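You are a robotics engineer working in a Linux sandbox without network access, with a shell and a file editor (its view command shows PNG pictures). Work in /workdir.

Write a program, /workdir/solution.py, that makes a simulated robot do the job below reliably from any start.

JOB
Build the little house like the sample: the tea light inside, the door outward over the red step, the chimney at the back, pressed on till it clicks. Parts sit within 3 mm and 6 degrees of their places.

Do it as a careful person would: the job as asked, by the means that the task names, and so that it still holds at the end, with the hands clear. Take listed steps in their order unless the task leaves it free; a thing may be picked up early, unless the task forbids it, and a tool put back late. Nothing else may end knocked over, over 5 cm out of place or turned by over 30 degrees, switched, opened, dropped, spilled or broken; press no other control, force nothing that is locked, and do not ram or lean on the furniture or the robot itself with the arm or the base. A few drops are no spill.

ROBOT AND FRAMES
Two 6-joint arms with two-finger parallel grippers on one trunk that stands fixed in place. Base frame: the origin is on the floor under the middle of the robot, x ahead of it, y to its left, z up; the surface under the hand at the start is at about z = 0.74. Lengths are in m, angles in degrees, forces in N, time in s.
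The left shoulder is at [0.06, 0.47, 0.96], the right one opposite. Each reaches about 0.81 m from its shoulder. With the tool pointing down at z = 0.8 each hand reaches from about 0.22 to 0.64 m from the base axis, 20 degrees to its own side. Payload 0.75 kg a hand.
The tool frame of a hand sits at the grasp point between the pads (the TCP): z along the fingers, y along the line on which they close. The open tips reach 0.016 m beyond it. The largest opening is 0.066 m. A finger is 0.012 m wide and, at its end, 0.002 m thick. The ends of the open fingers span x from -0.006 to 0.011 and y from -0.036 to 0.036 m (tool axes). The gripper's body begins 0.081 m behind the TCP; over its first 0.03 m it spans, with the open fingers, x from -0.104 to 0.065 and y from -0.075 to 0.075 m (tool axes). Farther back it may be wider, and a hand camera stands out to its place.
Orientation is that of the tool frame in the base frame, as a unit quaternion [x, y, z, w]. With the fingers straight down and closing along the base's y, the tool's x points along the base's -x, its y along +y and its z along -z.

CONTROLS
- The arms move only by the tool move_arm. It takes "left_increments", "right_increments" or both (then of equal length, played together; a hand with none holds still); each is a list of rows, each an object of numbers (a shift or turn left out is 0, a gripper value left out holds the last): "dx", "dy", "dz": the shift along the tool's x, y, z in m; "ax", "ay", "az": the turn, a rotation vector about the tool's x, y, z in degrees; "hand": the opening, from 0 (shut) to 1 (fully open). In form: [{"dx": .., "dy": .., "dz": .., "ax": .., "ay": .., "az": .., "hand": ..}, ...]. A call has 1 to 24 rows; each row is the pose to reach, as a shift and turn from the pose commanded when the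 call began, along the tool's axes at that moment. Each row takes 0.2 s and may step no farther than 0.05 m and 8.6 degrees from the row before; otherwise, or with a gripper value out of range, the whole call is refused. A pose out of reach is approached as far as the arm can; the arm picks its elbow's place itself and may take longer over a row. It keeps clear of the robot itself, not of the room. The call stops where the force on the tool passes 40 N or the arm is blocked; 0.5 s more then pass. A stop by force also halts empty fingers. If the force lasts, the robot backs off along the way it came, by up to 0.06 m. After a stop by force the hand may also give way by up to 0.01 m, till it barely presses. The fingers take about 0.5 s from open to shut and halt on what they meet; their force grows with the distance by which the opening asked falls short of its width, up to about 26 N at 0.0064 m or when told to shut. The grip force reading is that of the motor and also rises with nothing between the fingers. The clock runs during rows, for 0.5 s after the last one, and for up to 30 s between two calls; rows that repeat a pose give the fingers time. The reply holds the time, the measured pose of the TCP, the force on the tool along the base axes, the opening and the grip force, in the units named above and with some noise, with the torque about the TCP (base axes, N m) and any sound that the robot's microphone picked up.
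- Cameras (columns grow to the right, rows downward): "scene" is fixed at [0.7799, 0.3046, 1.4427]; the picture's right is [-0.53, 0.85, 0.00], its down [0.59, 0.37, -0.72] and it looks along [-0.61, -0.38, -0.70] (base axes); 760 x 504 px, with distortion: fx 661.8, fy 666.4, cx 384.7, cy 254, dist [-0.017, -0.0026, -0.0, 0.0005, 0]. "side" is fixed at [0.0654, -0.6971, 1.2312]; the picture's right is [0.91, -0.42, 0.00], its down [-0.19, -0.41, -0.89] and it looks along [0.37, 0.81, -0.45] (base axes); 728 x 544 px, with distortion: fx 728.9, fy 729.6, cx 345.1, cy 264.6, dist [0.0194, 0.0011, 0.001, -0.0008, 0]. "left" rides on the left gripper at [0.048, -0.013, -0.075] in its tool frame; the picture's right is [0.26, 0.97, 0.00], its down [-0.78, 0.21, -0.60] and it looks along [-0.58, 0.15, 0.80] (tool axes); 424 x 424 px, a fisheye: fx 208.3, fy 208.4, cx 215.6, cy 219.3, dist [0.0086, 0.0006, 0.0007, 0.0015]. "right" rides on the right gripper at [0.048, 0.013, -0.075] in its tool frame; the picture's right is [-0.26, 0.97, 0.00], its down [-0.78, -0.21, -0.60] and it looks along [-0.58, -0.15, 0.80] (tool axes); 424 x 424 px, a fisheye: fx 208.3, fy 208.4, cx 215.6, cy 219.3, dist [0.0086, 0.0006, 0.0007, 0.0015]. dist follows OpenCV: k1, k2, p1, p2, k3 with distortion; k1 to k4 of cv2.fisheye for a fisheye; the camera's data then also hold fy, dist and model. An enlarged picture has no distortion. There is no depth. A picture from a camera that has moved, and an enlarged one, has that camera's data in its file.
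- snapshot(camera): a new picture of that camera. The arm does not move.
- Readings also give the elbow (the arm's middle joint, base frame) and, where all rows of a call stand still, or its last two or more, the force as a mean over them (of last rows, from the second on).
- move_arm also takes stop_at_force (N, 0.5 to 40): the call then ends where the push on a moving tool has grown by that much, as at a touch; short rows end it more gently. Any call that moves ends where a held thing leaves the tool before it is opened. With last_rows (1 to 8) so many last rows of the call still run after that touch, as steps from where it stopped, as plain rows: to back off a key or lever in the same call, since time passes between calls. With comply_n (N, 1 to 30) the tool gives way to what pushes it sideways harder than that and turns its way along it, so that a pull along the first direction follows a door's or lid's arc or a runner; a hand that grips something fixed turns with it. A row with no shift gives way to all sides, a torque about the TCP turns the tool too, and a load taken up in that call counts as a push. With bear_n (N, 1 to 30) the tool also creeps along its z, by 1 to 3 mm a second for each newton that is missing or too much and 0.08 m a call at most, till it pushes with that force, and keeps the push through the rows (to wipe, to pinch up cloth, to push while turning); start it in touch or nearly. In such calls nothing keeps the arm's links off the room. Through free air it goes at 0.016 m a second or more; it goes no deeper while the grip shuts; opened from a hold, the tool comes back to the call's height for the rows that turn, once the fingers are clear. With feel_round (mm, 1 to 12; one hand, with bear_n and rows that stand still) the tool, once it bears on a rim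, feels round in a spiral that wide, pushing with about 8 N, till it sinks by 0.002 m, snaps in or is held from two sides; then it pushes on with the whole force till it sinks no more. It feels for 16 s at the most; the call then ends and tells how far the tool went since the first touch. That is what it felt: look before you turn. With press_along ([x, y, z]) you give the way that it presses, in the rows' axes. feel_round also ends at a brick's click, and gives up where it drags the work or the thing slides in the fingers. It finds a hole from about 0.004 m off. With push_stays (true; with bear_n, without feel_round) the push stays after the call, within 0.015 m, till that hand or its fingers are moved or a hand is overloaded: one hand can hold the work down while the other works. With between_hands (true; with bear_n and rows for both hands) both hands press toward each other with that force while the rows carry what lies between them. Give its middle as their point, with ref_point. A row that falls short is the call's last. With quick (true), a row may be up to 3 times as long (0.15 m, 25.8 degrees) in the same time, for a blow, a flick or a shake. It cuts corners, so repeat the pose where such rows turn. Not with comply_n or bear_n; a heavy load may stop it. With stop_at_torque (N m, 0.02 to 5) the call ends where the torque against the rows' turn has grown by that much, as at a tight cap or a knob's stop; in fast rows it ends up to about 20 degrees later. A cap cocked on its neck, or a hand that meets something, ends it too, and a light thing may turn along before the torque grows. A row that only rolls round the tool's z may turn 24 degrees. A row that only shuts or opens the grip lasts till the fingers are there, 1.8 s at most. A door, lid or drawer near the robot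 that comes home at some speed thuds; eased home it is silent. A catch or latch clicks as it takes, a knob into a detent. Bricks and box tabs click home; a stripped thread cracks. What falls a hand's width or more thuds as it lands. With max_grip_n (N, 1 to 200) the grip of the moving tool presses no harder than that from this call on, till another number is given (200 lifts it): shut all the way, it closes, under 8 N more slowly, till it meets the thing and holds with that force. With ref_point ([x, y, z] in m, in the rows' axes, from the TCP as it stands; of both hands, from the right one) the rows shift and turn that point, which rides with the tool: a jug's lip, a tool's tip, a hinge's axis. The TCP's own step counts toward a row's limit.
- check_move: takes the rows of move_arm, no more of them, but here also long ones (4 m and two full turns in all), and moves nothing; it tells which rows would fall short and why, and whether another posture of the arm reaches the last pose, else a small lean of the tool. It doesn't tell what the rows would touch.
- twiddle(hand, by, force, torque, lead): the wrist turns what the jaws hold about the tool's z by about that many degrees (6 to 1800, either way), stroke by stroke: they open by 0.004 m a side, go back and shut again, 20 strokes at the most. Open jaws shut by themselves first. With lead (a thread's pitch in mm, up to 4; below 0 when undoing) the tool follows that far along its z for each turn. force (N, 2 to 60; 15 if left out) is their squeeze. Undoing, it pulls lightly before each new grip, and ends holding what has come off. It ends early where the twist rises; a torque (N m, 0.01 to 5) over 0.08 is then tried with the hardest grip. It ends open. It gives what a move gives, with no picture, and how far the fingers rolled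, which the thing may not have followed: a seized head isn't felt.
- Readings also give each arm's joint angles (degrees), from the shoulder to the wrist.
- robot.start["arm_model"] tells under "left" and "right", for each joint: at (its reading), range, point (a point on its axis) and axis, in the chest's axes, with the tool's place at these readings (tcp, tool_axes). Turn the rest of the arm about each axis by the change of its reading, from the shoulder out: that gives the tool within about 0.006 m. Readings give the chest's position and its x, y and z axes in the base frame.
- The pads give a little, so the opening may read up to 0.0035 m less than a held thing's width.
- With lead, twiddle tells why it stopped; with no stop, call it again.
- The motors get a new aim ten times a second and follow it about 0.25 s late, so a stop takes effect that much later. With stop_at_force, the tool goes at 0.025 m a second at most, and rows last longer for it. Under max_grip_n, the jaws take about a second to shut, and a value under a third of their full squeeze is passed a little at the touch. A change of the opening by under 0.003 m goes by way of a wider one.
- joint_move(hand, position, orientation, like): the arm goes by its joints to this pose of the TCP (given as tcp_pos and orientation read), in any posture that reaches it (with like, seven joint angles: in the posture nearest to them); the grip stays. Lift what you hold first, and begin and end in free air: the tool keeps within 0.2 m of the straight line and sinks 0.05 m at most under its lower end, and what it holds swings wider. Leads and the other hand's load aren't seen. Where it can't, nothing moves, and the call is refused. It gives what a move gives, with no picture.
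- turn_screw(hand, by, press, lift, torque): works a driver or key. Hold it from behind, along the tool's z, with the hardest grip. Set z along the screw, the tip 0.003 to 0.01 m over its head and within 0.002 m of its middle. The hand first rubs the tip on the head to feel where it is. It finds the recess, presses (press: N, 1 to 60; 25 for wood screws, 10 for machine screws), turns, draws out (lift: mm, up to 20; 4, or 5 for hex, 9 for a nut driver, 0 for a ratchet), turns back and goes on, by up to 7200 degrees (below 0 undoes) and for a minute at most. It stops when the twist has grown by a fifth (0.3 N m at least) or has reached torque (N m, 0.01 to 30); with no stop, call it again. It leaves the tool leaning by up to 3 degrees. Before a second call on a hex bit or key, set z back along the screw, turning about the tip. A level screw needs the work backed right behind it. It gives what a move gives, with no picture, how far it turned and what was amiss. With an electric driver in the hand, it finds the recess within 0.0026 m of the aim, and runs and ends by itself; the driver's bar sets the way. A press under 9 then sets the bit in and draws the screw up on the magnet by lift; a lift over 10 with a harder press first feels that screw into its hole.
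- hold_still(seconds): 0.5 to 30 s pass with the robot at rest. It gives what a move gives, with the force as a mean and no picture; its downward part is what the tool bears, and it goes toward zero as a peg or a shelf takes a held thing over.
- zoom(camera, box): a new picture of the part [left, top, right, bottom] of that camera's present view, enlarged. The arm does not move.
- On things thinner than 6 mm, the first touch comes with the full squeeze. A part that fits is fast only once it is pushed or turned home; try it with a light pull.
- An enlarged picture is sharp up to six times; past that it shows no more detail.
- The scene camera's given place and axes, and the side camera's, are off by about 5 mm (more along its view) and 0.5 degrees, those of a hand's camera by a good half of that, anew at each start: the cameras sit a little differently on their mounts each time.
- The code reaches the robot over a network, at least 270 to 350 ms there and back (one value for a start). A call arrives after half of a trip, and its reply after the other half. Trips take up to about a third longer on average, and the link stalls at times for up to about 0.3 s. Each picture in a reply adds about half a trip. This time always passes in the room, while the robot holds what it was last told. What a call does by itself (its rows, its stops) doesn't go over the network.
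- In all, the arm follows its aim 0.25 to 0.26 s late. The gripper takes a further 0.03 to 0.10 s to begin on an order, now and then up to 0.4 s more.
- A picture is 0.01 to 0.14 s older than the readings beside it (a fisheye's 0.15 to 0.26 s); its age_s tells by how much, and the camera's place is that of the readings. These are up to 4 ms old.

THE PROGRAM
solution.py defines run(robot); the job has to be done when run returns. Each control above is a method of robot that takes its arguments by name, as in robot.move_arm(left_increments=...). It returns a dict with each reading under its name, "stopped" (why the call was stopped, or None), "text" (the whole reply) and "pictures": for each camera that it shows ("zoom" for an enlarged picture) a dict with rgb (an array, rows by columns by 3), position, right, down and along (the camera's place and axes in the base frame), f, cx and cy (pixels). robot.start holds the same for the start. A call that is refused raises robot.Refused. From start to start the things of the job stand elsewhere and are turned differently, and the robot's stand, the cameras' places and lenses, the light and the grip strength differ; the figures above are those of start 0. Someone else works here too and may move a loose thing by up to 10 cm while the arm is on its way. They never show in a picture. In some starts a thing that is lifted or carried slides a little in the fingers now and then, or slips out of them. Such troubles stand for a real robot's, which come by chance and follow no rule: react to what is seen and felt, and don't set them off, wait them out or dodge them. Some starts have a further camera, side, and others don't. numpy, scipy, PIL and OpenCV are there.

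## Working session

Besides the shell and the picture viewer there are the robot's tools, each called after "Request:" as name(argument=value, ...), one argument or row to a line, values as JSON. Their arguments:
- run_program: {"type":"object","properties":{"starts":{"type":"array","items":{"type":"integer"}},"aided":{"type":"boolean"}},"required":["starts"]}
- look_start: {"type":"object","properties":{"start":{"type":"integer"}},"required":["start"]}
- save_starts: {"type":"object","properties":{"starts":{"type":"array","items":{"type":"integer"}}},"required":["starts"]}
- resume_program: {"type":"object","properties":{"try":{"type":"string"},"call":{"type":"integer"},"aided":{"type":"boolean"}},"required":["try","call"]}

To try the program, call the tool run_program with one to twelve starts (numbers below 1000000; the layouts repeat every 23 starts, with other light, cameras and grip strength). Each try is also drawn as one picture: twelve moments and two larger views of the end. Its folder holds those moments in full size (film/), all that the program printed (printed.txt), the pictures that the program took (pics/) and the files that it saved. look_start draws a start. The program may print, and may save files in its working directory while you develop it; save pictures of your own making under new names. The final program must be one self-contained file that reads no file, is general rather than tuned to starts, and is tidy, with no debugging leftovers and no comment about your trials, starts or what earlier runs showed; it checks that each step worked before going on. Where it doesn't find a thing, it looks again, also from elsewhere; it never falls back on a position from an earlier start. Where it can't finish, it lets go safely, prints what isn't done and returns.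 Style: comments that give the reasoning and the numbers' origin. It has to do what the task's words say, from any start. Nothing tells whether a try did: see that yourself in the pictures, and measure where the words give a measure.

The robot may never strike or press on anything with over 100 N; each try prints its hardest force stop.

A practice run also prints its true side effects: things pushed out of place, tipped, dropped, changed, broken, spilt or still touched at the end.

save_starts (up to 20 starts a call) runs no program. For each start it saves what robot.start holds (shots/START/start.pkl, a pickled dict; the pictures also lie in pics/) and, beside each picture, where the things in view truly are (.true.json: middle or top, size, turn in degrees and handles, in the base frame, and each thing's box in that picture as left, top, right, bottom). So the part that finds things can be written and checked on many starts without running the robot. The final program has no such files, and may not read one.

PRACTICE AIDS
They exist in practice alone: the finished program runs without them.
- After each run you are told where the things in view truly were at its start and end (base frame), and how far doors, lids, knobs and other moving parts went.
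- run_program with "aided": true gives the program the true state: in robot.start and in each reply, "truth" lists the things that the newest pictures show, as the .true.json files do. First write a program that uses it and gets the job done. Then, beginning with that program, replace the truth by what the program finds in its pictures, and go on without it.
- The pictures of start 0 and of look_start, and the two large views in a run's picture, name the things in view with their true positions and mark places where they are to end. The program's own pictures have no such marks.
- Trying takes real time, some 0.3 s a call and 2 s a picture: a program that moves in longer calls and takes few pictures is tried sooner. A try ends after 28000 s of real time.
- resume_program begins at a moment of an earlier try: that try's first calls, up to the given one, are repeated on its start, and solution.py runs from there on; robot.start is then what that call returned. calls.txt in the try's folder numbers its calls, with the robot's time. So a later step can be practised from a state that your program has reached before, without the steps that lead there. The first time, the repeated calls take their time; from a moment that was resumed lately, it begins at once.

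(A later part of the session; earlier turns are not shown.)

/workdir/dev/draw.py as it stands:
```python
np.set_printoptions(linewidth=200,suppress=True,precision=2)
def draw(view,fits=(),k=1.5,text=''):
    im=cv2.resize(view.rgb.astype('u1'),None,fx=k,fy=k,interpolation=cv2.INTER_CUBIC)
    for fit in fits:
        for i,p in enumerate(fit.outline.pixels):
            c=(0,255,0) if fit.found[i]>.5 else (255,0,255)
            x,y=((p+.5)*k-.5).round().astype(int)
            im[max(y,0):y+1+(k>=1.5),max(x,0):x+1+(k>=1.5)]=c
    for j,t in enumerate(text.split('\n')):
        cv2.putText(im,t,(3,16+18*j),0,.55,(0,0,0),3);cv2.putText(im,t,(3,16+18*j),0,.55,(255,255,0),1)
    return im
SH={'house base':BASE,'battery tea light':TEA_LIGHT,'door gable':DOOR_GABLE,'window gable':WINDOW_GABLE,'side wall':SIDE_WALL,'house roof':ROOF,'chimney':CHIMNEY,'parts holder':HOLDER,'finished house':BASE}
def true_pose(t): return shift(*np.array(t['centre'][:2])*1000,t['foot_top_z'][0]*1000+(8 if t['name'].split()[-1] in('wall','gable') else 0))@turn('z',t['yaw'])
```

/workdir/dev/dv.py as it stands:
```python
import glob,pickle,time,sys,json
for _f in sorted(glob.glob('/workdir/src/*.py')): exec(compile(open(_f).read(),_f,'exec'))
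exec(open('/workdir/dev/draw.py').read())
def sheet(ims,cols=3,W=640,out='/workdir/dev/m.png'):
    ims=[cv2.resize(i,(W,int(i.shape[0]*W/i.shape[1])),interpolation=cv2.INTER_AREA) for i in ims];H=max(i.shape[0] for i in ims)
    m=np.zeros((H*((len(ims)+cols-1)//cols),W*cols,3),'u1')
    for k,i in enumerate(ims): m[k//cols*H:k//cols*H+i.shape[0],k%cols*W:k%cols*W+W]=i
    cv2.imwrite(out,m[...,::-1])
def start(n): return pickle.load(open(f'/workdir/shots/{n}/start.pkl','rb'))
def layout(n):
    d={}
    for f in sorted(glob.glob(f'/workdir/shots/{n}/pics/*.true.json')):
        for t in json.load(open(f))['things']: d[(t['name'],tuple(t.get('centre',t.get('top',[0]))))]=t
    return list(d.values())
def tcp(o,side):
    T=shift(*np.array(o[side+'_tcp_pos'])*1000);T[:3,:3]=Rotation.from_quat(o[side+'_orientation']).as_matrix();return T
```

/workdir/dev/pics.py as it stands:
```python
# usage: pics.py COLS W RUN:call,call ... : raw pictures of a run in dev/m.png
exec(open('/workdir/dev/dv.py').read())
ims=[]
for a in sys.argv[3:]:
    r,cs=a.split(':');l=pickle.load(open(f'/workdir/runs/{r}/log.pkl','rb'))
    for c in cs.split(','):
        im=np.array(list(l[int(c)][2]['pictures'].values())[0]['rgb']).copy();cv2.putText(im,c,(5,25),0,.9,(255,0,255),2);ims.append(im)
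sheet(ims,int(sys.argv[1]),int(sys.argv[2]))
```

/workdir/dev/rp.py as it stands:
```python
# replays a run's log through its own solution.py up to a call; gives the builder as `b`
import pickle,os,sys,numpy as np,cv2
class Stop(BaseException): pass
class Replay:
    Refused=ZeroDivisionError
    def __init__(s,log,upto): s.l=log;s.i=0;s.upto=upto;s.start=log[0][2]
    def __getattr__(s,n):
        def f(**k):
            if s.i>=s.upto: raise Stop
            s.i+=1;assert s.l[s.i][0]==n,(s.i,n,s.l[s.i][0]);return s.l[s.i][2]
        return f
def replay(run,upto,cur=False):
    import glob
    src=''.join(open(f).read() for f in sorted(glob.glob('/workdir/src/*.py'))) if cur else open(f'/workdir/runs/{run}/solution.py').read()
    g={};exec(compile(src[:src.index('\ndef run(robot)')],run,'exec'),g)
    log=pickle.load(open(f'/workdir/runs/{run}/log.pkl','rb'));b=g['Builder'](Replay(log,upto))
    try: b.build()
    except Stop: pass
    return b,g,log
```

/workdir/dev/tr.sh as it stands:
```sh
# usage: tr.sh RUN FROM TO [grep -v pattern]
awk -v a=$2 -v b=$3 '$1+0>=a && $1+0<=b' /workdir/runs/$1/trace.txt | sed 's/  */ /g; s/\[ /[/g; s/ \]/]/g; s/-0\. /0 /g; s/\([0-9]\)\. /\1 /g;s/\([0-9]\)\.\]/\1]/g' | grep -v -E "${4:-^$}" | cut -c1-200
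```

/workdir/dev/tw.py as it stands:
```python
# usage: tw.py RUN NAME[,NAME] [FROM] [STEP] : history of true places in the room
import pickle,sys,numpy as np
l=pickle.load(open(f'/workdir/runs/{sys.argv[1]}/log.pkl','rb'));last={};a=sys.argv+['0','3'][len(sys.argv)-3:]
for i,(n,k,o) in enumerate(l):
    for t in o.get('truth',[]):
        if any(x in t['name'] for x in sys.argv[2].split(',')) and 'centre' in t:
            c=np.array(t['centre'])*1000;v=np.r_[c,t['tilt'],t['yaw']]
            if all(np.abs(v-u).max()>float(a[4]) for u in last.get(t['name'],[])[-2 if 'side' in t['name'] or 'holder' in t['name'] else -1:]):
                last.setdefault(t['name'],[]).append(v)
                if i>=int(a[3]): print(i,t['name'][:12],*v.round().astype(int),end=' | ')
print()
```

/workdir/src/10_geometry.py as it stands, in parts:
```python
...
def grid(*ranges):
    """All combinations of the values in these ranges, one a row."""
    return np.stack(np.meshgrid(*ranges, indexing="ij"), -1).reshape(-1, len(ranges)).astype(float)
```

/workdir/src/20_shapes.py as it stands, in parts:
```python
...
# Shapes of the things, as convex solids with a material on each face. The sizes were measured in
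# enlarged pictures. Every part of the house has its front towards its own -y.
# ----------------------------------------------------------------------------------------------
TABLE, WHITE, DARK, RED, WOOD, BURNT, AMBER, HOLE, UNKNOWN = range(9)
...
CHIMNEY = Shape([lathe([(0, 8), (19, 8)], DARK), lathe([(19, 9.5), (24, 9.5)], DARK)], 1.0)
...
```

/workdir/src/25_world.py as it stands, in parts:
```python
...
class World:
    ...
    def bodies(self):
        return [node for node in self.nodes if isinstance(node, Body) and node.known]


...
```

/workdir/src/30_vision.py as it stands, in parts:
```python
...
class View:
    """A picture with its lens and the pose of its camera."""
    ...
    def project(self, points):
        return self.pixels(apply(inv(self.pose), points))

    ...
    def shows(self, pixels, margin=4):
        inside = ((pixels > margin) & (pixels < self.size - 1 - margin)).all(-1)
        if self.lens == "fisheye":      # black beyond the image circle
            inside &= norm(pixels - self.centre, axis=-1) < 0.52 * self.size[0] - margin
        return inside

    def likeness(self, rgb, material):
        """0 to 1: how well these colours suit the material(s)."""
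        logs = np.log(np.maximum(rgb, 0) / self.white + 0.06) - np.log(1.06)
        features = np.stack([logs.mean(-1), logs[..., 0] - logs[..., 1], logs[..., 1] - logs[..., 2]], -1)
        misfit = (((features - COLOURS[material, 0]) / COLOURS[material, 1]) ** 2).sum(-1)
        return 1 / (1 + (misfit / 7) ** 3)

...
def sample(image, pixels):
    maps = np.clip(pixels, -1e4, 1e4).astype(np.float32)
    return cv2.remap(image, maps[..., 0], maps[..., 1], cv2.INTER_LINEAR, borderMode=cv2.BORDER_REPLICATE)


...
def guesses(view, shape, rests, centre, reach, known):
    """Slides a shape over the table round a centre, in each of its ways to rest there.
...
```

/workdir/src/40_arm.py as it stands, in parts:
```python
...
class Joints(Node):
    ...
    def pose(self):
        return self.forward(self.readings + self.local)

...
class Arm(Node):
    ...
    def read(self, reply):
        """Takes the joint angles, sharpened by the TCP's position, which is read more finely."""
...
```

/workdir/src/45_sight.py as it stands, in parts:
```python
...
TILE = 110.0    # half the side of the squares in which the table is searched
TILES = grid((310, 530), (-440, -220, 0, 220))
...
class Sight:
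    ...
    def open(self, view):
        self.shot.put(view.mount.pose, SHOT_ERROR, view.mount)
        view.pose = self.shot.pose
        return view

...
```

```bash
cd /workdir && sh dev/tr.sh 025_start66 322 440 'glide|!!' | cut -c1-170 | grep -v -E "see (scene|side) base" | head -70; python3 dev/tw.py 025_start66 "house roof" 300 1
```

```text
 323 736 see left* sample+ 0.87/1029 [0.1 -0.9 -1.3 0 0.1 -0] 
 324 736 see left base+ 0.96/813 [0.6 0.4 0.2 0 -0.1 0] 
 324 736 => [0.3 -0.2 0.3 0 0 0.3] [0.1 -0.3 0.1 0.1 0 0] [0.1 0.2 0 -0.3 0 0.2] [0.5 0 0 -0.2 0 -0.1] [0.2 0.6 0 0 0 0.1]
 324 736 ADVANCE roof
 324 736 PICK right roof G(lean 5 hd 90 tip [0 0 52] w13)
 324 736 TAKE right roof G(lean 5 hd 90 tip [0 0 52] w13)
 329 752 see right* sample+ 0.45/622 [-1.1 -1.8 -2.1 -0.3 0.2 0.2] MISS sample,base,roof,chimney
 329 752 see right* sample+ 0.45/623 [-0.8 -2 -2 -0.3 -0.2 0.2] MISS roof
 330 752 see right roof 0.02/356 [0 0 0 0 0 0] MISS roof
 331 752 see scene roof 0.01/373 [0 0 0 0 0 -0] MISS roof
 332 752 see side roof 0.01/405 [-0.1 -0.1 -0.1 0 0 0] MISS roof
 332 752 TROUBLE the roof is not where it was
 332 752 RECOVER
 333 752 see scene* sample 0.79/427 | holder 0.39/82 | base+ 0.83/222 | chimney 0.76/19 MISS holder
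 333 752 INSPECT holder holder
 334 752 see scene holder 0.25/321 [0.8 -0.1 0.4 0 0 0.1] MISS holder
 335 752 see side holder 1.00/401 [0.1 0.3 0.1 0 0 0] 
 335 752 FIND roof
 346 765 try scene roof 0.87 [644 -317 740 0 0 -170] 
 346 765 try scene roof 0.86 [644 -317 740 0 0 -170] 
 346 765 => roof [643.7 -316.8 777.6] tilt 0 yaw -170 TRUE [644 -312 777] tilt 0 yaw -170.0
 346 765 MEASURE_HOUSE
 351 779 see right* sample+ 0.84/983 [0.2 2.3 -0.8 0.1 0.3 0] 
 352 779 see right base+ 0.76/793 [-0.3 0.6 0.8 0.1 0 0] MISS tea light
 354 784 see right* sample+ 0.90/626 [-1 0.7 0.3 0.2 0 0] 
 355 784 see right base+ 0.84/677 [0.4 0.3 0.9 0.1 -0.1 -0.1] 
 355 784 => [0.3 -0.2 0.3 0 0 0.3] [0.1 -0.3 0.1 0 0 0] [0.2 0.2 0 -0.2 0 0.1] [0.4 0 0 -0.3 0 -0] [0.1 0.5 0 -0.1 0 -0]
 355 784 ADVANCE roof
 355 784 PICK right roof G(lean 57 hd -121 tip [-26 -35 24] w6)
 355 784 TAKE right roof G(lean 57 hd -121 tip [-26 -35 24] w6)
 358 795 see right* sample+ 0.91/335 [-0.9 0 -0.9 0.2 0.3 -0.1] 
 359 795 see right roof 0.93/341 [-0.2 -0.1 -0.1 0.1 -0.1 -0] 
 362 802 see right roof 0.78/319 [-0.3 -0.2 -0.1 0 -0.1 0] 
 370 827 see right roof 0.79/274 [-0.1 -0.3 -0.3 0 0.2 -0.1] 
 371 827 see scene roof 0.88/309 [-0.4 0.1 0.1 -0.1 0.1 0.1] 
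 372 827 see side roof 0.96/112 [-0.3 0.1 -0.5 0 -0.1 -0.2] 
 372 827 DELIVER right P( [630 -280 756])
 372 827 PUT right P( [630 -280 756])
 374 832 see right* sample+ 0.00/3 [0 0 0 0 0 -0] 
 374 832 see right* sample+ 0.00/3 [0 0 0 0 0 -0] 
 375 832 see right roof 0.80/277 [0.1 0 0 0.1 0 -0] 
 376 832 see scene roof 0.94/346 [0.2 0.2 0.1 -0.1 0 0.2] 
 377 832 see side roof 0.98/41 [0.1 -0.3 -0.9 -0.1 0 -0.1] 
 381 843 see right roof 0.85/278 [0 0 0 0 0.1 0] 
 382 843 see scene roof 0.89/343 [0.1 -0.3 0.2 -0.1 -0.1 0.1] 
 383 843 see side roof 0.98/46 [-0.1 -0.2 -0.5 0 0 -0.1] 
 385 852 RELEASE right 
 389 860 see right roof 0.22/339 [-1.6 -1.1 -1.9 -0.1 -0.8 2.9] MISS roof
 390 860 see scene roof 0.17/345 [-0.2 0.6 0.1 0.7 -0.6 0.5] MISS roof
 391 860 see side roof 0.49/102 [-1 0.2 0.5 1.1 -0.4 2.1] 
 391 860 => roof [226.4 -96.2 -62 -4 26.7 -158.2]
 392 860 see scene* sample 0.83/433 | holder 0.41/45 | base+ 0.84/223 | roof 0.35/169 | chimney 0.80/20 MISS holder,roof
 392 860 INSPECT holder holder
 393 860 see scene holder 0.38/125 [0.2 -0.3 0 0 0 0] MISS holder
 394 860 see side holder 1.00/400 [0 -0.1 0.1 0 0 -0] 
 394 860 INSPECT roof roof
 395 860 see scene roof 0.16/343 [1 1 -0.7 0 0 -0.2] MISS roof
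 396 860 see side roof 0.49/102 [-0.2 0.1 0.2 0.1 0 0] 
 396 860 MEASURE_HOUSE
 401 873 see right* sample+ 0.77/950 [0.5 1.9 -0.5 0.1 0.2 0] 
 402 873 see right base+ 0.76/787 [0 1 0.7 0.1 0 0.1] 
 404 879 see right* sample+ 0.79/646 [-1.1 0.5 -0.5 0.2 0 0.1] MISS roof
 405 879 see right base+ 0.84/693 [0.4 0.1 0.9 0.1 -0.1 -0] 
 405 879 => [0.3 -0.2 0.3 0 0 0.3] [0.1 -0.3 0.1 0 0 0.1] [0.3 0.2 0 -0.2 0 0] [0.4 0 0 -0.3 0 -0] [0.1 0.5 0 -0.1 0 -0]
 405 879 ADVANCE roof
 405 879 PICK right roof G(lean 5 hd -90 tip [0 0 52] w13)
 405 879 TAKE right roof G(lean 5 hd -90 tip [0 0 52] w13)
 408 886 see right* sample+ 0.45/363 [-0.1 0.6 -0.4 -0.1 0.1 0.1] MISS sample,roof,chimney
 408 886 see right* sample+ 0.45/368 [-0.4 1.2 -1.8 -0.1 0.3 0.2] 
 409 886 see right roof 0.18/325 [0 0.3 -0.3 0.2 0 0] MISS roof
326 house roof 625 -305 777 0 -169 | 327 house roof 644 -312 777 0 -170 | 369 house roof 644 -312 797 0 -170 | 373 house roof 629 -290 809 20 180 | 378 house roof 633 -288 801 20 180 | 379 house roof 629 -289 798 20 180 | 384 house roof 631 -287 791 20 -180 | 386 house roof 629 -287 788 15 -177 | 387 house roof 635 -295 777 0 178 | 455 house roof 635 -295 780 0 178 | 456 house roof 633 -295 790 1 178 | 460 house roof 559 -202 821 20 104 | 461 house roof 496 -163 897 17 39 | 462 house roof 441 -112 872 1 -17 | 467 house roof 442 -113 861 0 -17 | 468 house roof 444 -114 859 0 -17 | 469 house roof 444 -115 866 0 -17 | 470 house roof 443 -115 863 0 -17 | 474 house roof 444 -116 855 0 -17 | 510 house roof 443 -118 856 0 -17 | 
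```

```bash
cd /workdir && sed -n 290,335p src/30_vision.py; sed -n 1,22p src/30_vision.py; sed -n 62,78p src/30_vision.py;  sh dev/tr.sh 025_start93 200 330 'glide|see|!!|chimney 0.[01]|likely|HUNT_AT' | cut -c1-150 | head -8; awk '$1>=24 && $1<=60' runs/025_start93/calls.txt | cut -c1-30 | tr '\n' ';' | sed 's/ [0-9.]* s / /g'; python3 dev/pics.py 4 390 025_start93:9,10,37,38,52,53,54,65
```

```text
def share(found, fewest=25):
    """The share of the expected edge points that were found; very few of them count for less."""
    return found.sum() / max(len(found), fewest)


def guesses(view, shape, rests, centre, reach, known):
    """Slides a shape over the table round a centre, in each of its ways to rest there.

    Returns (score, pose) for the best place of each: how well the picture has the right material
    at points spread over the shape and just round it. What known bodies cover doesn't count.
    """
    random = np.random.default_rng(0)
    free = np.ones(view.material_maps(1.2).shape[1:], np.float32)
    for body in known:
        for solid in body.shape.solids:
            corners = apply(inv(view.pose) @ body.pose, solid.corners)
            if corners[:, 2].min() > 10:
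                cv2.fillConvexPoly(free, cv2.convexHull((view.pixels(corners) / 2).astype(np.int32)), 0.0)
    maps = np.pad(view.material_maps(1.2) * free, ((0, 0), (1, 1), (1, 1)))
    steps = np.arange(-reach, reach + 1, np.clip(shape.radius / 9, 3, 9))
    shifts, eye, results = grid(steps, steps, [0]), view.pose[:3, 3], []
    for rest in rests:
        pose = on_table(*centre) @ rest
        aims = random.choice(shape.points, (2, 800))
        aims = shape.middle + (aims[0] + (aims[1] - aims[0]) * random.random((800, 1)) - shape.middle) * 1.4
        rays = unit(apply(pose, aims) - eye)
        depth, material, _, _ = cast(eye, rays, [Placed(shape, pose)])
        points = eye + rays * np.where(material == TABLE, norm(apply(pose, aims) - eye, axis=1), depth)[:, None]
        scores, weights = [], []
        for kind in np.unique(material[material < UNKNOWN]):
            pixels = view.project(points[material == kind][:16] + shifts[:, None]) / 2 + 1.25
            x, y = (np.clip(pixels[..., k], 0, maps.shape[2 - k] - 1).astype(int) for k in (0, 1))
            scores.append(np.log(maps[kind, y, x].mean(1) + 0.05))
            weights.append(np.sqrt(min((material == kind).sum(), 60)))
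        score = np.exp(np.average(scores, axis=0, weights=weights))
        results.append((score.max(), shift(*shifts[score.argmax()]) @ pose))
    return results


# ----------------------------------------------------------------------------------------------
# Vision: the shapes' edges are fitted to the edges in a picture.
# ----------------------------------------------------------------------------------------------

# Each material's mean and spread in (log brightness, log red/green, log green/blue), relative to
# the white table in the same picture, which takes out the exposure and the colour cast.
COLOURS = np.array([[(-0.10, 0.00, 0.00), (0.28, 0.05, 0.06)],     # TABLE
                    [(-0.02, 0.02, 0.07), (0.28, 0.05, 0.07)],     # WHITE
                    [(-1.50, 0.00, 0.00), (0.38, 0.12, 0.14)],     # DARK
                    [(-0.95, 1.05, -0.05), (0.50, 0.30, 0.20)],    # RED
                    [(-0.75, 0.25, 0.40), (0.55, 0.10, 0.14)],     # WOOD
                    [(-1.10, 0.31, 0.24), (0.45, 0.11, 0.10)],     # BURNT
                    [(-0.40, 0.30, 0.70), (0.40, 0.12, 0.22)],     # AMBER
                    [(-1.50, 0.10, 0.15), (0.50, 0.18, 0.28)]], np.float32)  # HOLE


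class View:
    """A picture with its lens and the pose of its camera."""

    def __init__(self, picture, camera=None):
        self.rgb = np.asarray(picture["rgb"], np.float32)
        self.size = np.array(self.rgb.shape[1::-1])
                ray = np.concatenate([x, np.ones_like(off)], -1)
            x = x + (pixels - self.pixels(ray)) / self.focal
        return unit(ray) @ self.pose[:3, :3].T

    def shows(self, pixels, margin=4):
        inside = ((pixels > margin) & (pixels < self.size - 1 - margin)).all(-1)
        if self.lens == "fisheye":      # black beyond the image circle
            inside &= norm(pixels - self.centre, axis=-1) < 0.52 * self.size[0] - margin
        return inside

    def likeness(self, rgb, material):
        """0 to 1: how well these colours suit the material(s)."""
        logs = np.log(np.maximum(rgb, 0) / self.white + 0.06) - np.log(1.06)
        features = np.stack([logs.mean(-1), logs[..., 0] - logs[..., 1], logs[..., 1] - logs[..., 2]], -1)
        misfit = (((features - COLOURS[material, 0]) / COLOURS[material, 1]) ** 2).sum(-1)
        return 1 / (1 + (misfit / 7) ** 3)

 209 398 try scene chimney 0.41 [424 -129 764 74 -16 114] [0.39 0.37 0.35 0.41 0.34 0.38 0.36 0.42] [198, 202, 205, 209]
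 209 398 TROUBLE the chimney is not to be found
 209 398 RECOVER
 209 398 SURVEY
 211 413 FIND chimney
 222 413 try scene chimney 1.00 [254 -130 740 0 0 1] 
 222 413 try scene chimney 1.00 [253 -130 740 0 0 1] 
 222 413 => chimney [253.1 -130.4 752] tilt 0 yaw 1 TRUE [252 -126 752] tilt 0 yaw 35.0
24 move_arm;25 move_arm;26 snapshot;27 zoom;28 zoom;29 zoom;30 zoom;31 zoom;32 zoom;33 zoom;34 zoom;35 move_arm;36 snapshot;37 zoom;38 zoom;39 zoom;40 zoom;41 zoom;42 zoom;43 zoom;44 zoom;45 zoom;46 zoom;47 zoom;48 move_arm;49 move_arm;50 snapshot;51 zoom;52 zoom;53 zoom;54 zoom;55 zoom;56 zoom;57 zoom;58 zoom;59 zoom;60 zoom;
```

View /workdir/dev/m.png

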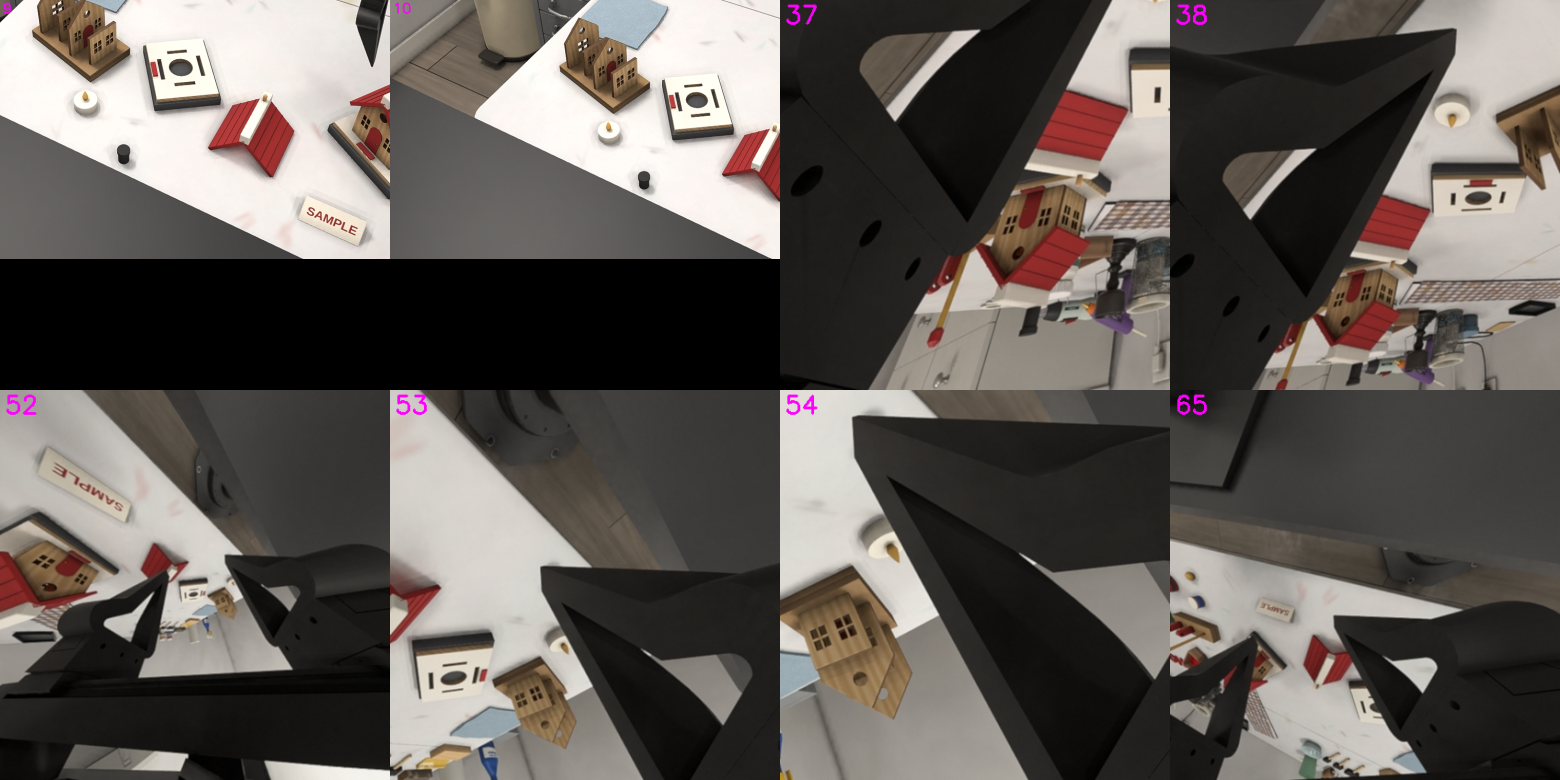

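```bash
cd /workdir && cat > /tmp/r3.py <<'EOF'
exec(open('/workdir/dev/rp.py').read());np.set_printoptions(precision=2,suppress=True,linewidth=200)
b,g,log=replay('025_start93',20)
globals().update({k:v for k,v in g.items() if not k.startswith('__')})
for i,tile in zip(range(8,16),TILES):
    v=View(log[i][2]['pictures']['zoom'],b.sight.shot);v.mount=b.sight.mounts['scene'];b.sight.open(v)
    r=[guesses(v,CHIMNEY,b.chimney.turns,tile,TILE,k)[0] for k in (b.world.bodies(),[])]
    px=v.project(np.array([[252,-126,752.],[252,-126,763],[252,-150,740]]))
    c=sample(v.rgb,px[None])[0]
    print(i,tile,[(round(s,2),p[:2,3]) for s,p in r],v.white,c.round().tolist(),v.likeness(c,DARK),v.likeness(c,TABLE))
EOF
python3 /tmp/r3.py 2>&1 | tail -12 | sed 's/np.float64//g; s/array//g'; sed -n 22,45p src/30_vision.py; grep -n "^TRUNK" -A2 src/20_shapes.py
```

```text
8 [ 310. -440.] [((0.64), ([ 371., -538.])), ((0.81), ([ 371., -475.]))] [241.56 233.89 227.78] [[252.0, 246.0, 243.0], [253.0, 247.0, 245.0], [252.0, 247.0, 242.0]] [0.07 0.07 0.07] [1. 1. 1.]
9 [ 310. -220.] [((0.53), ([ 272., -120.])), ((0.9), ([ 251., -126.]))] [247.56 241.56 236.67] [[67.0, 65.0, 64.0], [68.0, 66.0, 64.0], [247.0, 245.0, 239.0]] [1.   1.   0.08] [0.1  0.11 1.  ]
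10 [310.   0.] [((0.52), ([ 272., -110.])), ((0.85), ([215.,   4.]))] [251.33 245.78 241.22] [[68.0, 65.0, 65.0], [69.0, 67.0, 65.0], [247.0, 244.0, 239.0]] [1.   1.   0.09] [0.1  0.11 1.  ]
11 [310. 220.] [((0.55), ([395., 197.])), ((0.84), ([212., 110.]))] [254.11 248.89 244.78] [[67.0, 65.0, 64.0], [68.0, 66.0, 65.0], [247.0, 243.0, 239.0]] [1.   1.   0.09] [0.09 0.09 1.  ]
12 [ 530. -440.] [((0.58), ([ 609., -403.])), ((0.83), ([ 639., -490.]))] [245.33 238.78 234.11] [[70.0, 68.0, 66.0], [69.0, 66.0, 65.0], [246.0, 243.0, 238.0]] [1.   1.   0.08] [0.12 0.11 1.  ]
13 [ 530. -220.] [((0.41), ([ 516., -330.])), ((0.83), ([ 444., -120.]))] [245.78 239.44 234.78] [[67.0, 65.0, 64.0], [70.0, 68.0, 66.0], [248.0, 245.0, 241.0]] [1.   1.   0.08] [0.11 0.12 1.  ]
14 [530.   0.] [((0.55), ([588.,  34.])), ((0.76), ([ 441., -110.]))] [250.   244.22 239.78] [[254.0, 251.0, 246.0], [254.0, 251.0, 246.0], [240.0, 237.0, 232.0]] [0.08 0.08 0.09] [1. 1. 1.]
15 [530. 220.] [((0.74), ([576., 284.])), ((0.74), ([576., 284.]))] [253.33 247.78 243.06] [[242.0, 237.0, 231.0], [242.0, 237.0, 231.0], [243.0, 237.0, 232.0]] [0.1 0.1 0.1] [1. 1. 1.]
        self.size = np.array(self.rgb.shape[1::-1])
        self.focal = np.array([picture["f"], picture.get("fy", picture["f"])])
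        self.centre = np.array([picture["cx"], picture["cy"]])
        self.lens, self.dist = picture.get("model"), picture.get("dist")
        self.stated_pose = shift(*np.asarray(picture["position"]) * 1000)
        axes = np.transpose([picture[k] for k in ("right", "down", "along")])
        self.stated_pose[:3, :3] = Rotation.from_matrix(axes).as_matrix()
        self.camera, self.pose = camera, camera.pose if camera else self.stated_pose
        coarse = cv2.blur(self.rgb, (3, 3))[::4, ::4].reshape(-1, 3)
        pale = coarse.min(1)
        self.white = np.maximum(np.median(coarse[pale >= 0.8 * np.percentile(pale, 97)], axis=0), 20)
        self.maps, self.mount, self.others = {}, None, None

    def pixels(self, points):
        """Where points in the camera's frame lie in the picture."""
        x, z = points[..., :2], points[..., 2:]
        if self.lens == "fisheye":
            off = np.maximum(norm(x, axis=-1, keepdims=True), 1e-9)
            angle = np.arctan2(off, z)
            x = x / off * angle * np.polyval([*self.dist[3::-1], 1], angle ** 2)
        else:
            x = x / np.maximum(z, 1e-3)
            if self.dist is not None:
                k1, k2, p1, p2, k3 = self.dist
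169:TRUNK = Shape([prism(oblong(-30, 0, 480, 1300), 2, 765, 833, UNKNOWN)], 20.0)     # in the room's frame
170-
171-
```

```bash
cd /workdir && cat > /tmp/t1.py <<'EOF'
exec(open('/workdir/dev/dv.py').read())
for n in range(40):
    S=start(n)
    for cam in ('scene','side'):
        v=View(S['pictures'][cam]);e=v.pose[:3,3]
        if e[0]>150: continue
        xs=np.arange(100,300,1.);out=[]
        for y in (-250,-150,-50,50,150):
            px=v.project(grid(xs,[y],[833.]))
            if not v.shows(px[30:150]).all(): continue
            c=sample(v.rgb,px[None])[0].mean(1)/v.white.mean()
            out.append(int(xs[np.argmax(c>.65)]))
        card=[t for t in layout(n) if t['name']=='sample card'][0]['centre'][0]*1000-75
        print(n,cam,e.round(),out,'table edge would be %.0f'%(card+(e[0]-card)*93/(e[2]-740)))
EOF
python3 /tmp/t1.py | grep -v "\[\]" | head -40
```

```text
0 side [  65. -697. 1231.] [193, 193, 193, 193, 193] table edge would be 194
1 scene [-122. -341. 1568.] [175, 175, 174, 173, 100] table edge would be 185
3 side [-247. -706. 1641.] [182, 183, 183, 184, 185] table edge would be 175
4 side [-1178. -1062.  2066.] [161, 162, 261, 162, 100] table edge would be 126
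6 side [  30.  146. 1502.] [197, 197] table edge would be 200
11 scene [-190.  233. 1439.] [175, 175, 176, 177] table edge would be 169
12 scene [-162. -353. 1478.] [214, 215, 216, 217] table edge would be 219
13 side [-483. -373. 1558.] [190, 191, 191, 191, 191] table edge would be 188
14 side [-474.  403. 1526.] [178, 178, 276, 178, 179] table edge would be 141
15 scene [  24. -681. 1326.] [183, 193, 231, 269, 100] table edge would be 192
16 scene [-372.  597. 1649.] [180, 181, 182, 183, 185] table edge would be 163
16 side [-857. 1119. 2200.] [194, 194, 193, 193, 192] table edge would be 155
17 scene [ 138.  522. 1366.] [100, 100, 295, 295] table edge would be 296
18 scene [-290. -384. 1409.] [182, 183, 185, 186, 100] table edge would be 153
19 scene [-100.  449. 1386.] [179, 179, 179, 179, 178] table edge would be 177
20 side [ -68. -698. 1825.] [100, 100, 100, 100, 100] table edge would be 336
21 scene [  29.  242. 1544.] [241, 242, 243, 243] table edge would be 246
21 side [ -51. -816. 1812.] [100, 100, 241, 241, 100] table edge would be 246
22 scene [-347. -280. 1846.] [214, 214, 215, 214, 215] table edge would be 222
23 scene [-122.  485. 1332.] [176, 177, 179, 180, 182] table edge would be 170
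24 scene [-186. -418. 1482.] [188, 188, 188, 188, 100] table edge would be 173
24 side [-754. -737. 1870.] [183, 183, 183, 182, 100] table edge would be 144
26 scene [-106.  498. 1318.] [181, 182, 182, 182, 183] table edge would be 171
26 side [-223. -445. 1318.] [176, 175, 175, 174] table edge would be 152
27 scene [-147. -357. 1600.] [175, 176, 176, 176, 100] table edge would be 184
28 scene [ -69.  423. 1394.] [168, 169, 170, 171] table edge would be 182
28 side [   9. -753. 1221.] [185, 189, 225, 262, 100] table edge would be 182
31 side [  63.  248. 1578.] [203] table edge would be 206
34 scene [-418.  486. 1573.] [195, 287, 195, 194, 193] table edge would be 152
34 side [  90. -771. 1377.] [205, 206, 206, 206, 100] table edge would be 204
35 scene [-309. -322. 1321.] [177, 177, 176, 176, 176] table edge would be 181
35 side [-707. -504. 1985.] [187, 187, 187, 187, 188] table edge would be 201
36 scene [-160. -334. 1384.] [210, 209, 208] table edge would be 211
38 scene [  11.  400. 1480.] [200, 200, 199, 199] table edge would be 197
39 scene [-451.  464. 1693.] [180, 182, 182, 184, 294] table edge would be 158
```

```bash
cd /workdir && sh dev/tr.sh 025_start87 250 400 'see|!!|likely' | cut -c1-150 | awk '$1<=335 || !/glide/' | head -70; sh dev/tr.sh 025_start87 440 715 'see|!!|likely' | cut -c1-150 | awk '$1<=490 || !/glide/' | head -70
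```

```text
 251 579 glide [0.4 1.6 1.5] push 0 w 5.2 z 36.8
 253 579 DELIVER right P(base [417 -177 766])
 253 579 PUT right P(base [417 -177 766])
 254 584 TROUBLE the door gable slipped out of the fingers
 254 584 RECOVER
 256 591 glide [0 1.4 -3.5] push 0 w 8.6 z 134.7
 258 596 glide [0.7 3.4 -4.3] push 0 w 8.6 z 174.2
 259 599 glide [0 -0.5 0.3] push 0 w 8.6 z 174.2
 260 599 FIND door gable
 261 604 HUNT door gable
 262 604 HUNT_AT door gable [310 -150 750] 
 273 623 try scene door gable 0.82 [333 -127 744 85 -36 -36] [0.96 0.95 0.96 0.95 0.78 0.95 0.21 0.23] [263, 267, 270, 273]
 273 623 => door gable [300.5 -158 743.1] tilt 90 yaw -46 TRUE [301 -159 743] tilt 90 yaw -45.0
 273 623 => door gable [300.5 -158 743.1] tilt 90 yaw -46 TRUE [301 -159 743] tilt 90 yaw -45.0
 273 623 ADVANCE door gable
 273 623 PICK right door gable G(lean 70 hd 90 tip [0 0 -8] w44)
 273 623 TAKE right door gable G(lean 70 hd 90 tip [0 0 -8] w44)
 279 645 glide [-0.6 -2.5 0.3] push 0 w 57.8 z 22.0
 280 648 glide [-0.7 -1.7 0.1] push 0 w 57.8 z 22.0
 281 652 glide [0.5 0.4 1.5] push 0 w 57.8 z 22.0
 283 656 glide [0.8 -0.8 0.5] push 0 w 57.8 z 14.5
 284 661 glide [-1.5 -1.8 -0.2] push 0 w 57.8 z 3.2
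 285 664 glide [-1.1 -0.7 -0.8] push 0 w 57.8 z 3.2
 286 668 glide [1.1 -0.3 0.7] push 0 w 57.8 z 3.2
 287 672 glide [-1.4 0 -1] push 1 w 57.8 z 3.2
 289 679 glide [-0.3 0 -0.4] push 0 w 43.1 z 24.5
 295 688 PICK left door gable G(lean 45 hd 0 tip [0 0 74] w6)
 295 688 TAKE left door gable G(lean 45 hd 0 tip [0 0 74] w6)
 302 706 glide [2.4 1.7 -1.4] push 0 w 20.0 z 215.4
 303 709 glide [2.7 0.1 1.3] push 0 w 20.0 z 215.4
 304 713 glide [2.4 0.8 -1] push 0 w 20.0 z 215.4
 305 716 glide [-0.5 -0.2 2.2] push 0 w 20.0 z 215.4
 308 722 glide [0.9 -1.1 0.7] push 0 w 20.0 z 208.7
 309 727 glide [1.5 0.5 -0.1] push 0 w 20.0 z 198.7
 310 730 glide [-0.6 0 -0.2] push 0 w 20.0 z 198.7
 313 739 glide [-0.6 1.8 -1] push 0 w 58.0 z 159.4
 316 741 DELIVER left P(base [417 -177 766])
 316 741 PUT left P(base [417 -177 766])
 324 762 glide [-0.6 3 -12.4] push 0 w 5.5 z 41.0
 325 765 glide [-1.1 1.3 -2.7] push 0 w 5.5 z 41.0
 325 765 TROUBLE something is in the way of the left hand
 325 765 RECOVER
 326 770 glide [0.4 1.7 -4] push 0 w 5.5 z 61.0
 327 774 glide [0.2 -2.5 10.2] push 0 w 5.5 z 61.0
 328 777 glide [0.6 0 2.2] push 0 w 5.5 z 61.0
 329 777 RESUME left 
 329 777 DELIVER left P(holder [379 -10 756])
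 329 777 PUT left P(holder [379 -10 756])
 344 814 RELEASE left holder
 349 822 => door gable [-166.4 42.3 -10 0.3 -0.2 61.2]
 350 822 ADVANCE door gable
 350 822 PICK right door gable G(lean 10 hd 0 tip [0 0 74] w6)
 350 822 TAKE right door gable G(lean 10 hd 0 tip [0 0 74] w6)
 367 869 DELIVER right P(base [417 -177 766])
 367 869 PUT right P(base [417 -177 766])
 384 905 RELEASE right base
 389 914 => door gable [0.3 0.1 0.1 0.2 0.1 0.1]
 390 914 ADVANCE window gable
 390 914 PICK right window gable G(lean 30 hd 0 tip [0 0 74] w6)
 390 914 TAKE right window gable G(lean 30 hd 0 tip [0 0 74] w6)
 440 1032 => [0.6 0.3 0.3 0.1 0 -0] [-0.3 0.1 0.2 0.1 0.1 0.5] [-0.2 0 0.1 -0.1 0 0.4] [0.4 0 0.1 0.1 0 0] [0 0.1 0.2 -0.1 -0.1 0.2]
 440 1032 ADVANCE roof
 440 1032 PICK right roof G(lean 5 hd 90 tip [0 0 52] w13)
 440 1032 TAKE right roof G(lean 5 hd 90 tip [0 0 52] w13)
 447 1051 glide [0 1.6 1.6] push 0 w 26.1 z 72.4
 448 1054 glide [-0.2 0.8 1.2] push 0 w 26.1 z 72.4
 450 1059 glide [-0.2 0.4 1] push 0 w 26.1 z 64.5
 451 1064 glide [-0.2 0.5 -0.2] push 0 w 26.1 z 52.5
 453 1071 glide [-0.8 -0.9 0.2] push 0 w 13.4 z 20.2
 455 1071 DELIVER right P(base [445 -162 818])
 455 1071 PUT right P(base [445 -162 818])
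 462 1087 glide [-2 -1.3 -3.5] push 0 w 13.4 z 85.0
 463 1091 glide [1.3 -0.6 -2] push 0 w 13.4 z 85.0
 464 1094 glide [-0.4 -0.6 0.8] push 0 w 13.4 z 85.0
 468 1103 glide [1.9 0.8 0.4] push 0.3 w 13.4 z 78.0
 469 1106 glide [-0.4 0.4 -0.1] push 0 w 13.4 z 85.0
 473 1115 glide [2.3 1.7 0.5] push 0.3 w 13.4 z 78.0
 474 1118 glide [-1.9 -1.3 2.4] push 0 w 13.4 z 85.0
 475 1122 glide [3.2 2.1 -0.2] push 0 w 13.4 z 85.0
 476 1125 glide [0.6 0.7 0.1] push 0 w 13.4 z 85.0
 479 1133 glide [1.6 1.2 5] push 0.3 w 13.4 z 78.0
 480 1136 glide [0.7 1.8 -1] push 0 w 13.4 z 85.0
 481 1140 glide [0.9 0.1 -0] push 0 w 13.4 z 85.0
 484 1146 glide [-1.8 -1.1 0.8] push 0.3 w 13.4 z 78.0
 485 1150 glide [0.7 0.7 0.8] push 0 w 13.4 z 85.0
 488 1158 glide [-0.3 -1.8 1.1] push 0.3 w 13.4 z 78.0
 488 1158 TROUBLE the roof does not go in
 488 1158 RECOVER
 489 1162 glide [-1.1 -1.9 0.4] push 0 w 13.4 z 98.0
 490 1162 RESUME right 
 490 1162 DELIVER right P(base [445 -162 818])
 490 1162 PUT right P(base [445 -162 818])
 503 1193 RELEASE right base
 508 1200 => roof [0.3 -0.8 -0.1 -0.2 0.1 -0.1]
 509 1200 ADVANCE chimney
 509 1200 PICK right chimney G(lean 5 hd 30 tip [0 0 11] w17)
 509 1200 TAKE right chimney G(lean 5 hd 30 tip [0 0 11] w17)
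 523 1235 DELIVER right P(roof [471 -150 882])
 523 1235 PUT right P(roof [471 -150 882])
 537 1265 PRESS right 
 539 1274 RELEASE right roof
 544 1282 => chimney [0.2 0.2 -0.3 -0.4 0.4 0.2]
 545 1282 MEASURE_HOUSE
 555 1303 => [0.6 0.3 0.3 0.1 0 -0] [-0.3 0.1 0.2 0.2 0.1 0.5] [-0.2 0.2 0.1 0.4 0 0.2] [0.2 -0.3 0.1 1.8 0 0.2] [-0.2 -0.2 0.2 0.2 0 0.4] [0.2 -4 0 -
 555 1303 ADVANCE roof
 555 1303 PICK right roof G(lean 5 hd 90 tip [0 0 52] w13)
 555 1303 TAKE right roof G(lean 5 hd 90 tip [0 0 52] w13)
 575 1358 DELIVER right P(base [445 -162 818])
 575 1358 PUT right P(base [445 -162 818])
 583 1374 RELEASE right base
 588 1382 => roof [0 -0.7 0.3 -0.2 0.1 0.4]
 589 1382 MEASURE_HOUSE
 597 1395 => [0.6 0.3 0.3 0.1 0 -0] [0.1 0.1 0.2 0.2 0.1 0.2] [-0.2 0.2 0.1 0.2 0 0.1] [0.3 -0.3 0.1 6.4 0 0.2] [0 -0.2 0.2 -1.3 -0.1 0.2] [0.1 -0.8 0
 597 1395 PICK right roof G(lean 5 hd 90 tip [0 0 52] w13)
 597 1395 TAKE right roof G(lean 5 hd 90 tip [0 0 52] w13)
 613 1435 DELIVER right P( [350 -310 740])
 613 1435 PUT right P( [350 -310 740])
 625 1463 RELEASE right 
 630 1471 => roof [90.1 -151.2 -78.3 0.1 0.1 3.4]
 631 1471 ADVANCE door gable
 631 1471 PICK right door gable G(lean 10 hd -180 tip [0 0 74] w6)
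 631 1471 TAKE right door gable G(lean 10 hd -180 tip [0 0 74] w6)
 646 1510 DELIVER right P(base [416 -177 766])
 646 1510 PUT right P(base [416 -177 766])
 656 1533 RELEASE right base
 661 1541 => door gable [0.4 -0.2 0.1 0.2 0 -0]
 662 1541 MEASURE_HOUSE
 671 1560 => [0.6 0.4 0.3 0.1 0 -0] [-0.4 -0.1 0.2 0 0.1 0.3] [0.1 0 0.1 0.1 0 0.2] [0.3 -0.2 0.2 0.1 0 0] [0 -0.2 0.3 -0.1 -0.1 0.2] [0.2 0.1 0.6 0 -
 671 1560 ADVANCE roof
 671 1560 PICK right roof G(lean 5 hd 90 tip [0 0 52] w13)
```

```bash
cd /workdir && cat dev/th.py; sh dev/tr.sh 025_start87 528 545 'see' | cut -c1-120; python3 dev/th.py 025_start87 "house roof,chimney" 526 | cut -c1-900;  sh dev/tr.sh 025_start66 500 520 'see' | cut -c1-120; python3 dev/th.py 025_start66 "house roof,chimney" 500 | cut -c1-900; python3 dev/th.py 025_start87 "door gable" 526 | cut -c1-600
```

```text
# usage: th.py RUN NAME [FROM] : history of a thing's true place relative to the base
import pickle,sys,numpy as np
l=pickle.load(open(f'/workdir/runs/{sys.argv[1]}/log.pkl','rb'));last=None;B=None
for i,(n,k,o) in enumerate(l):
    T=o.get('truth',[]);B=next((t for t in T if t['name']=='house base'),B);row=[]
    for t in T:
        if any(x in t['name'] for x in sys.argv[2].split(',')) and B:
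            d=(np.array(t['centre'])-B['centre'])*1000;z=(d[0]+1j*d[1])*np.exp(-1j*np.radians(B['yaw']))
            row.append('%s %.1f %.1f z%.0f t%d y%d'%(t['name'][:9],z.real,z.imag,t['centre'][2]*1000-740,t['tilt'],(t['yaw']-B['yaw']+180)%360-180))
    if row and row!=last and i>=int((sys.argv+[0])[3]): print(i,' | '.join(row));last=row
 530 1253 glide [1.6 1.4 1.8] push 0 w 16.3 z 159.8
 531 1257 glide [0.6 0.2 -1.1] push 0 w 16.3 z 159.8
 535 1265 glide [-0.7 -0.4 -3] push 2 w 16.3 z 151.8
 537 1265 PRESS right 
 538 1265 !! move_arm {'heard': 'snap'}
 539 1274 glide [-0.7 -0.1 -1.5] push 2.5 w 16.3 z 141.8
 539 1274 RELEASE right roof
 541 1281 glide [0.8 0.6 -2.3] push 0 w 32.0 z 171.3
 544 1282 => chimney [0.2 0.2 -0.3 -0.4 0.4 0.2]
 545 1282 MEASURE_HOUSE
526 house roo -0.5 -0.9 z116 t0 y0 | chimney 0.6 25.5 z185 t2 y-30
528 house roo -0.5 -0.9 z116 t0 y0 | chimney -0.3 25.9 z184 t2 y-30
529 house roo -0.5 -0.9 z116 t0 y0 | chimney -1.6 27.7 z175 t3 y-30
530 house roo -0.5 -0.9 z116 t0 y0 | chimney -0.2 28.2 z175 t3 y-30
531 house roo -0.5 -0.9 z116 t0 y0 | chimney 0.2 26.8 z172 t2 y-30
534 house roo -0.0 -2.2 z116 t0 y0 | chimney -0.3 25.9 z163 t2 y-30
538 house roo -0.0 -2.2 z116 t0 y0 | chimney 0.2 24.6 z154 t1 y-30
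539 house roo 0.4 -3.6 z116 t0 y0 | chimney 0.2 24.6 z154 t0 y-30
540 house roo -0.0 -4.5 z116 t0 y0 | chimney 0.2 24.6 z154 t0 y-30
572 house roo 0.4 -3.6 z116 t0 y0 | chimney 0.2 24.6 z154 t0 y-30
573 house roo -1.8 -3.6 z138 t0 y0 | chimney -1.2 24.2 z177 t0 y-30
578 house roo -2.2 0.0 z123 t0 y0 | chimney -1.6 27.7 z161 t0 y-30
579 house roo -0.9 0.5 z122 t0 y-1 | chimney -0.2 28.2 z161 t0 y-30
581 house roo -0.4 1.3 z123 t0 y-1 | chimney -0.2 28.2 z161 t0 y-30
582 house roo -0.5 -0.9 z116 t0 y0 | chimney -0.7 27.3 z155 t0 y-30
584 house roo -0.5 -0.9 z116 t0 y0 | chimney -0.7 27.3 z154 t0 y-30
610 house roo -0.5 -0.9 z116 t0 y0 | chimney 0.2 26.8 z154 t0 y-30
611 house roo -0.5 -3.1 z134 t1 y0 | chimney -0.7 25.1 z172 t1 y-30
614 house roo 78.6 -127.6 z69 t0 y3 | chimney 77.1 -99.9 z108 t0 y-27
615 house roo 87.8 -153.6 z56 t0 y3 | chimney 86.3 -125.9 z95 t0 y-27
616 house roo 87.4 -154.5 z56 t0 y3 | chimney 86.3 -125.9 z95 t0 y-27
617 house roo 87.4 -154.5 z56 t0 y3 | chimney 85.8 -126.8 z95 t0 y-27
619 house roo 87.8 -155.9 z42 t1 y3 | chimney 85.8 -126.8 z80 t1 y-27
620 house roo 86.0 -152.7 z45 t0 y3 | chimney 84.9 -124.1 z84 t0 y-27
621 house roo 87.4 -152.3 z44 t0 y3 | chimney 85.8 -124.5 z83 t0 y-27
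624 house roo 88.7 -151.8 z38 t0 y3 | chimney 87.2 -124.1 z76 t0 y-27
625 house roo 88.7 -151.8 z37 t0 y3 | chimney 87.6 -123.2 z76 t0 y-27
686 house roo 88.7 -151.8 z38 t0 y3 | chimney 87.6 -123.2 z76 t0 y-27
687 house roo 89.2 -150.9 z57 t0 y3 | chimney 87.6 -123.2 z96 t0 y-27
690 house roo 1.7 -9.9 z147 t0 y0 | chimney 1.5 18.3 z186 t0 y-30
691 house roo 0.9 1.8 z137 t0 y0 | chimney 0.2 29.1 z175 t0 y-30
692 house roo 0.5 0.9 z137 t0 y0 | chimney 0.2 29.1 z175 t0 y-30
693 house roo 0.5 0.9 z136 t0 y0 | chimney 0.2 29.1 z175 t0 y-30
695 house roo 0.9 1.8 z124 t1 y0 | chimney 0.2 29.1 z163 t1 y-30
696 house roo -0.4 1.3 z120 t0 y0 | chimney -0.2 28.2 z159 t0 y-30
699 house roo 0.0 0.0 z116 t0 y0 | chimney -0.2 28.2 z155 t0 y-30
701 house roo 0.0 0.0 z116 t0 y0 | chimney -0.2 28.2 z154 t0 y-30
 506 1116 glide [0.7 0.5 -0.6] push 0 w 16.3 z 159.5
 511 1125 glide [-1.3 -2 -4.7] push 2 w 16.3 z 151.5
 514 1125 PRESS right 
 515 1125 !! move_arm {'heard': 'snap'}
 516 1135 glide [0.2 -0.1 0.3] push 2.5 w 16.3 z 141.5
 516 1135 RELEASE right roof
 518 1142 glide [0.1 -1.1 -0.1] push 0 w 32.2 z 171.7
500 house roo 0.0 0.0 z116 t0 y0 | chimney -1.8 29.8 z181 t0 y-21
502 house roo 0.0 0.0 z116 t0 y0 | chimney -1.8 29.8 z182 t0 y-21
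505 house roo 0.0 0.0 z116 t0 y0 | chimney -0.9 26.9 z170 t1 y-21
506 house roo 0.0 0.0 z116 t0 y0 | chimney 0.7 28.5 z170 t1 y-21
510 house roo -0.4 -2.2 z116 t0 y0 | chimney 0.3 26.2 z159 t1 y-21
511 house roo -0.4 -2.2 z116 t0 y0 | chimney -0.6 26.0 z159 t1 y-21
515 house roo -0.1 -3.2 z116 t0 y0 | chimney -0.3 25.0 z154 t0 y-20
516 house roo -0.4 -2.2 z116 t0 y0 | chimney -0.6 26.0 z154 t0 y-20
517 house roo -0.4 -2.2 z116 t0 y0 | chimney -0.3 25.0 z154 t0 y-20
526 door gabl -0.7 -32.2 z71 t0 y0
534 door gabl -0.3 -33.5 z71 t2 y0
535 door gabl -0.3 -33.5 z71 t1 y0
539 door gabl -0.3 -33.5 z71 t2 y0
573 door gabl -0.7 -36.7 z71 t6 y0
610 door gabl 0.2 -37.1 z71 t6 y0
611 door gabl -0.3 -38.0 z71 t7 y0
644 door gabl -0.3 -38.0 z88 t7 y0
649 door gabl 1.1 -33.1 z84 t0 y-1
650 door gabl -0.2 -31.3 z85 t0 y-1
653 door gabl -0.7 -32.2 z76 t1 y0
654 door gabl -0.7 -32.2 z76 t0 y0
655 door gabl -0.7 -32.2 z71 t0 y0
656 door gabl -0.2 -31.3 z71 t0 y0
657 door gabl -0.7 -32.2 z71 t0 y0
699 door gabl -0.7 -32.2 z71 t1 y0
700 door gabl -0.7 -32.2 z71 t0 y0
701 door gabl -0.7 -32.2 z71 t1 y0
```

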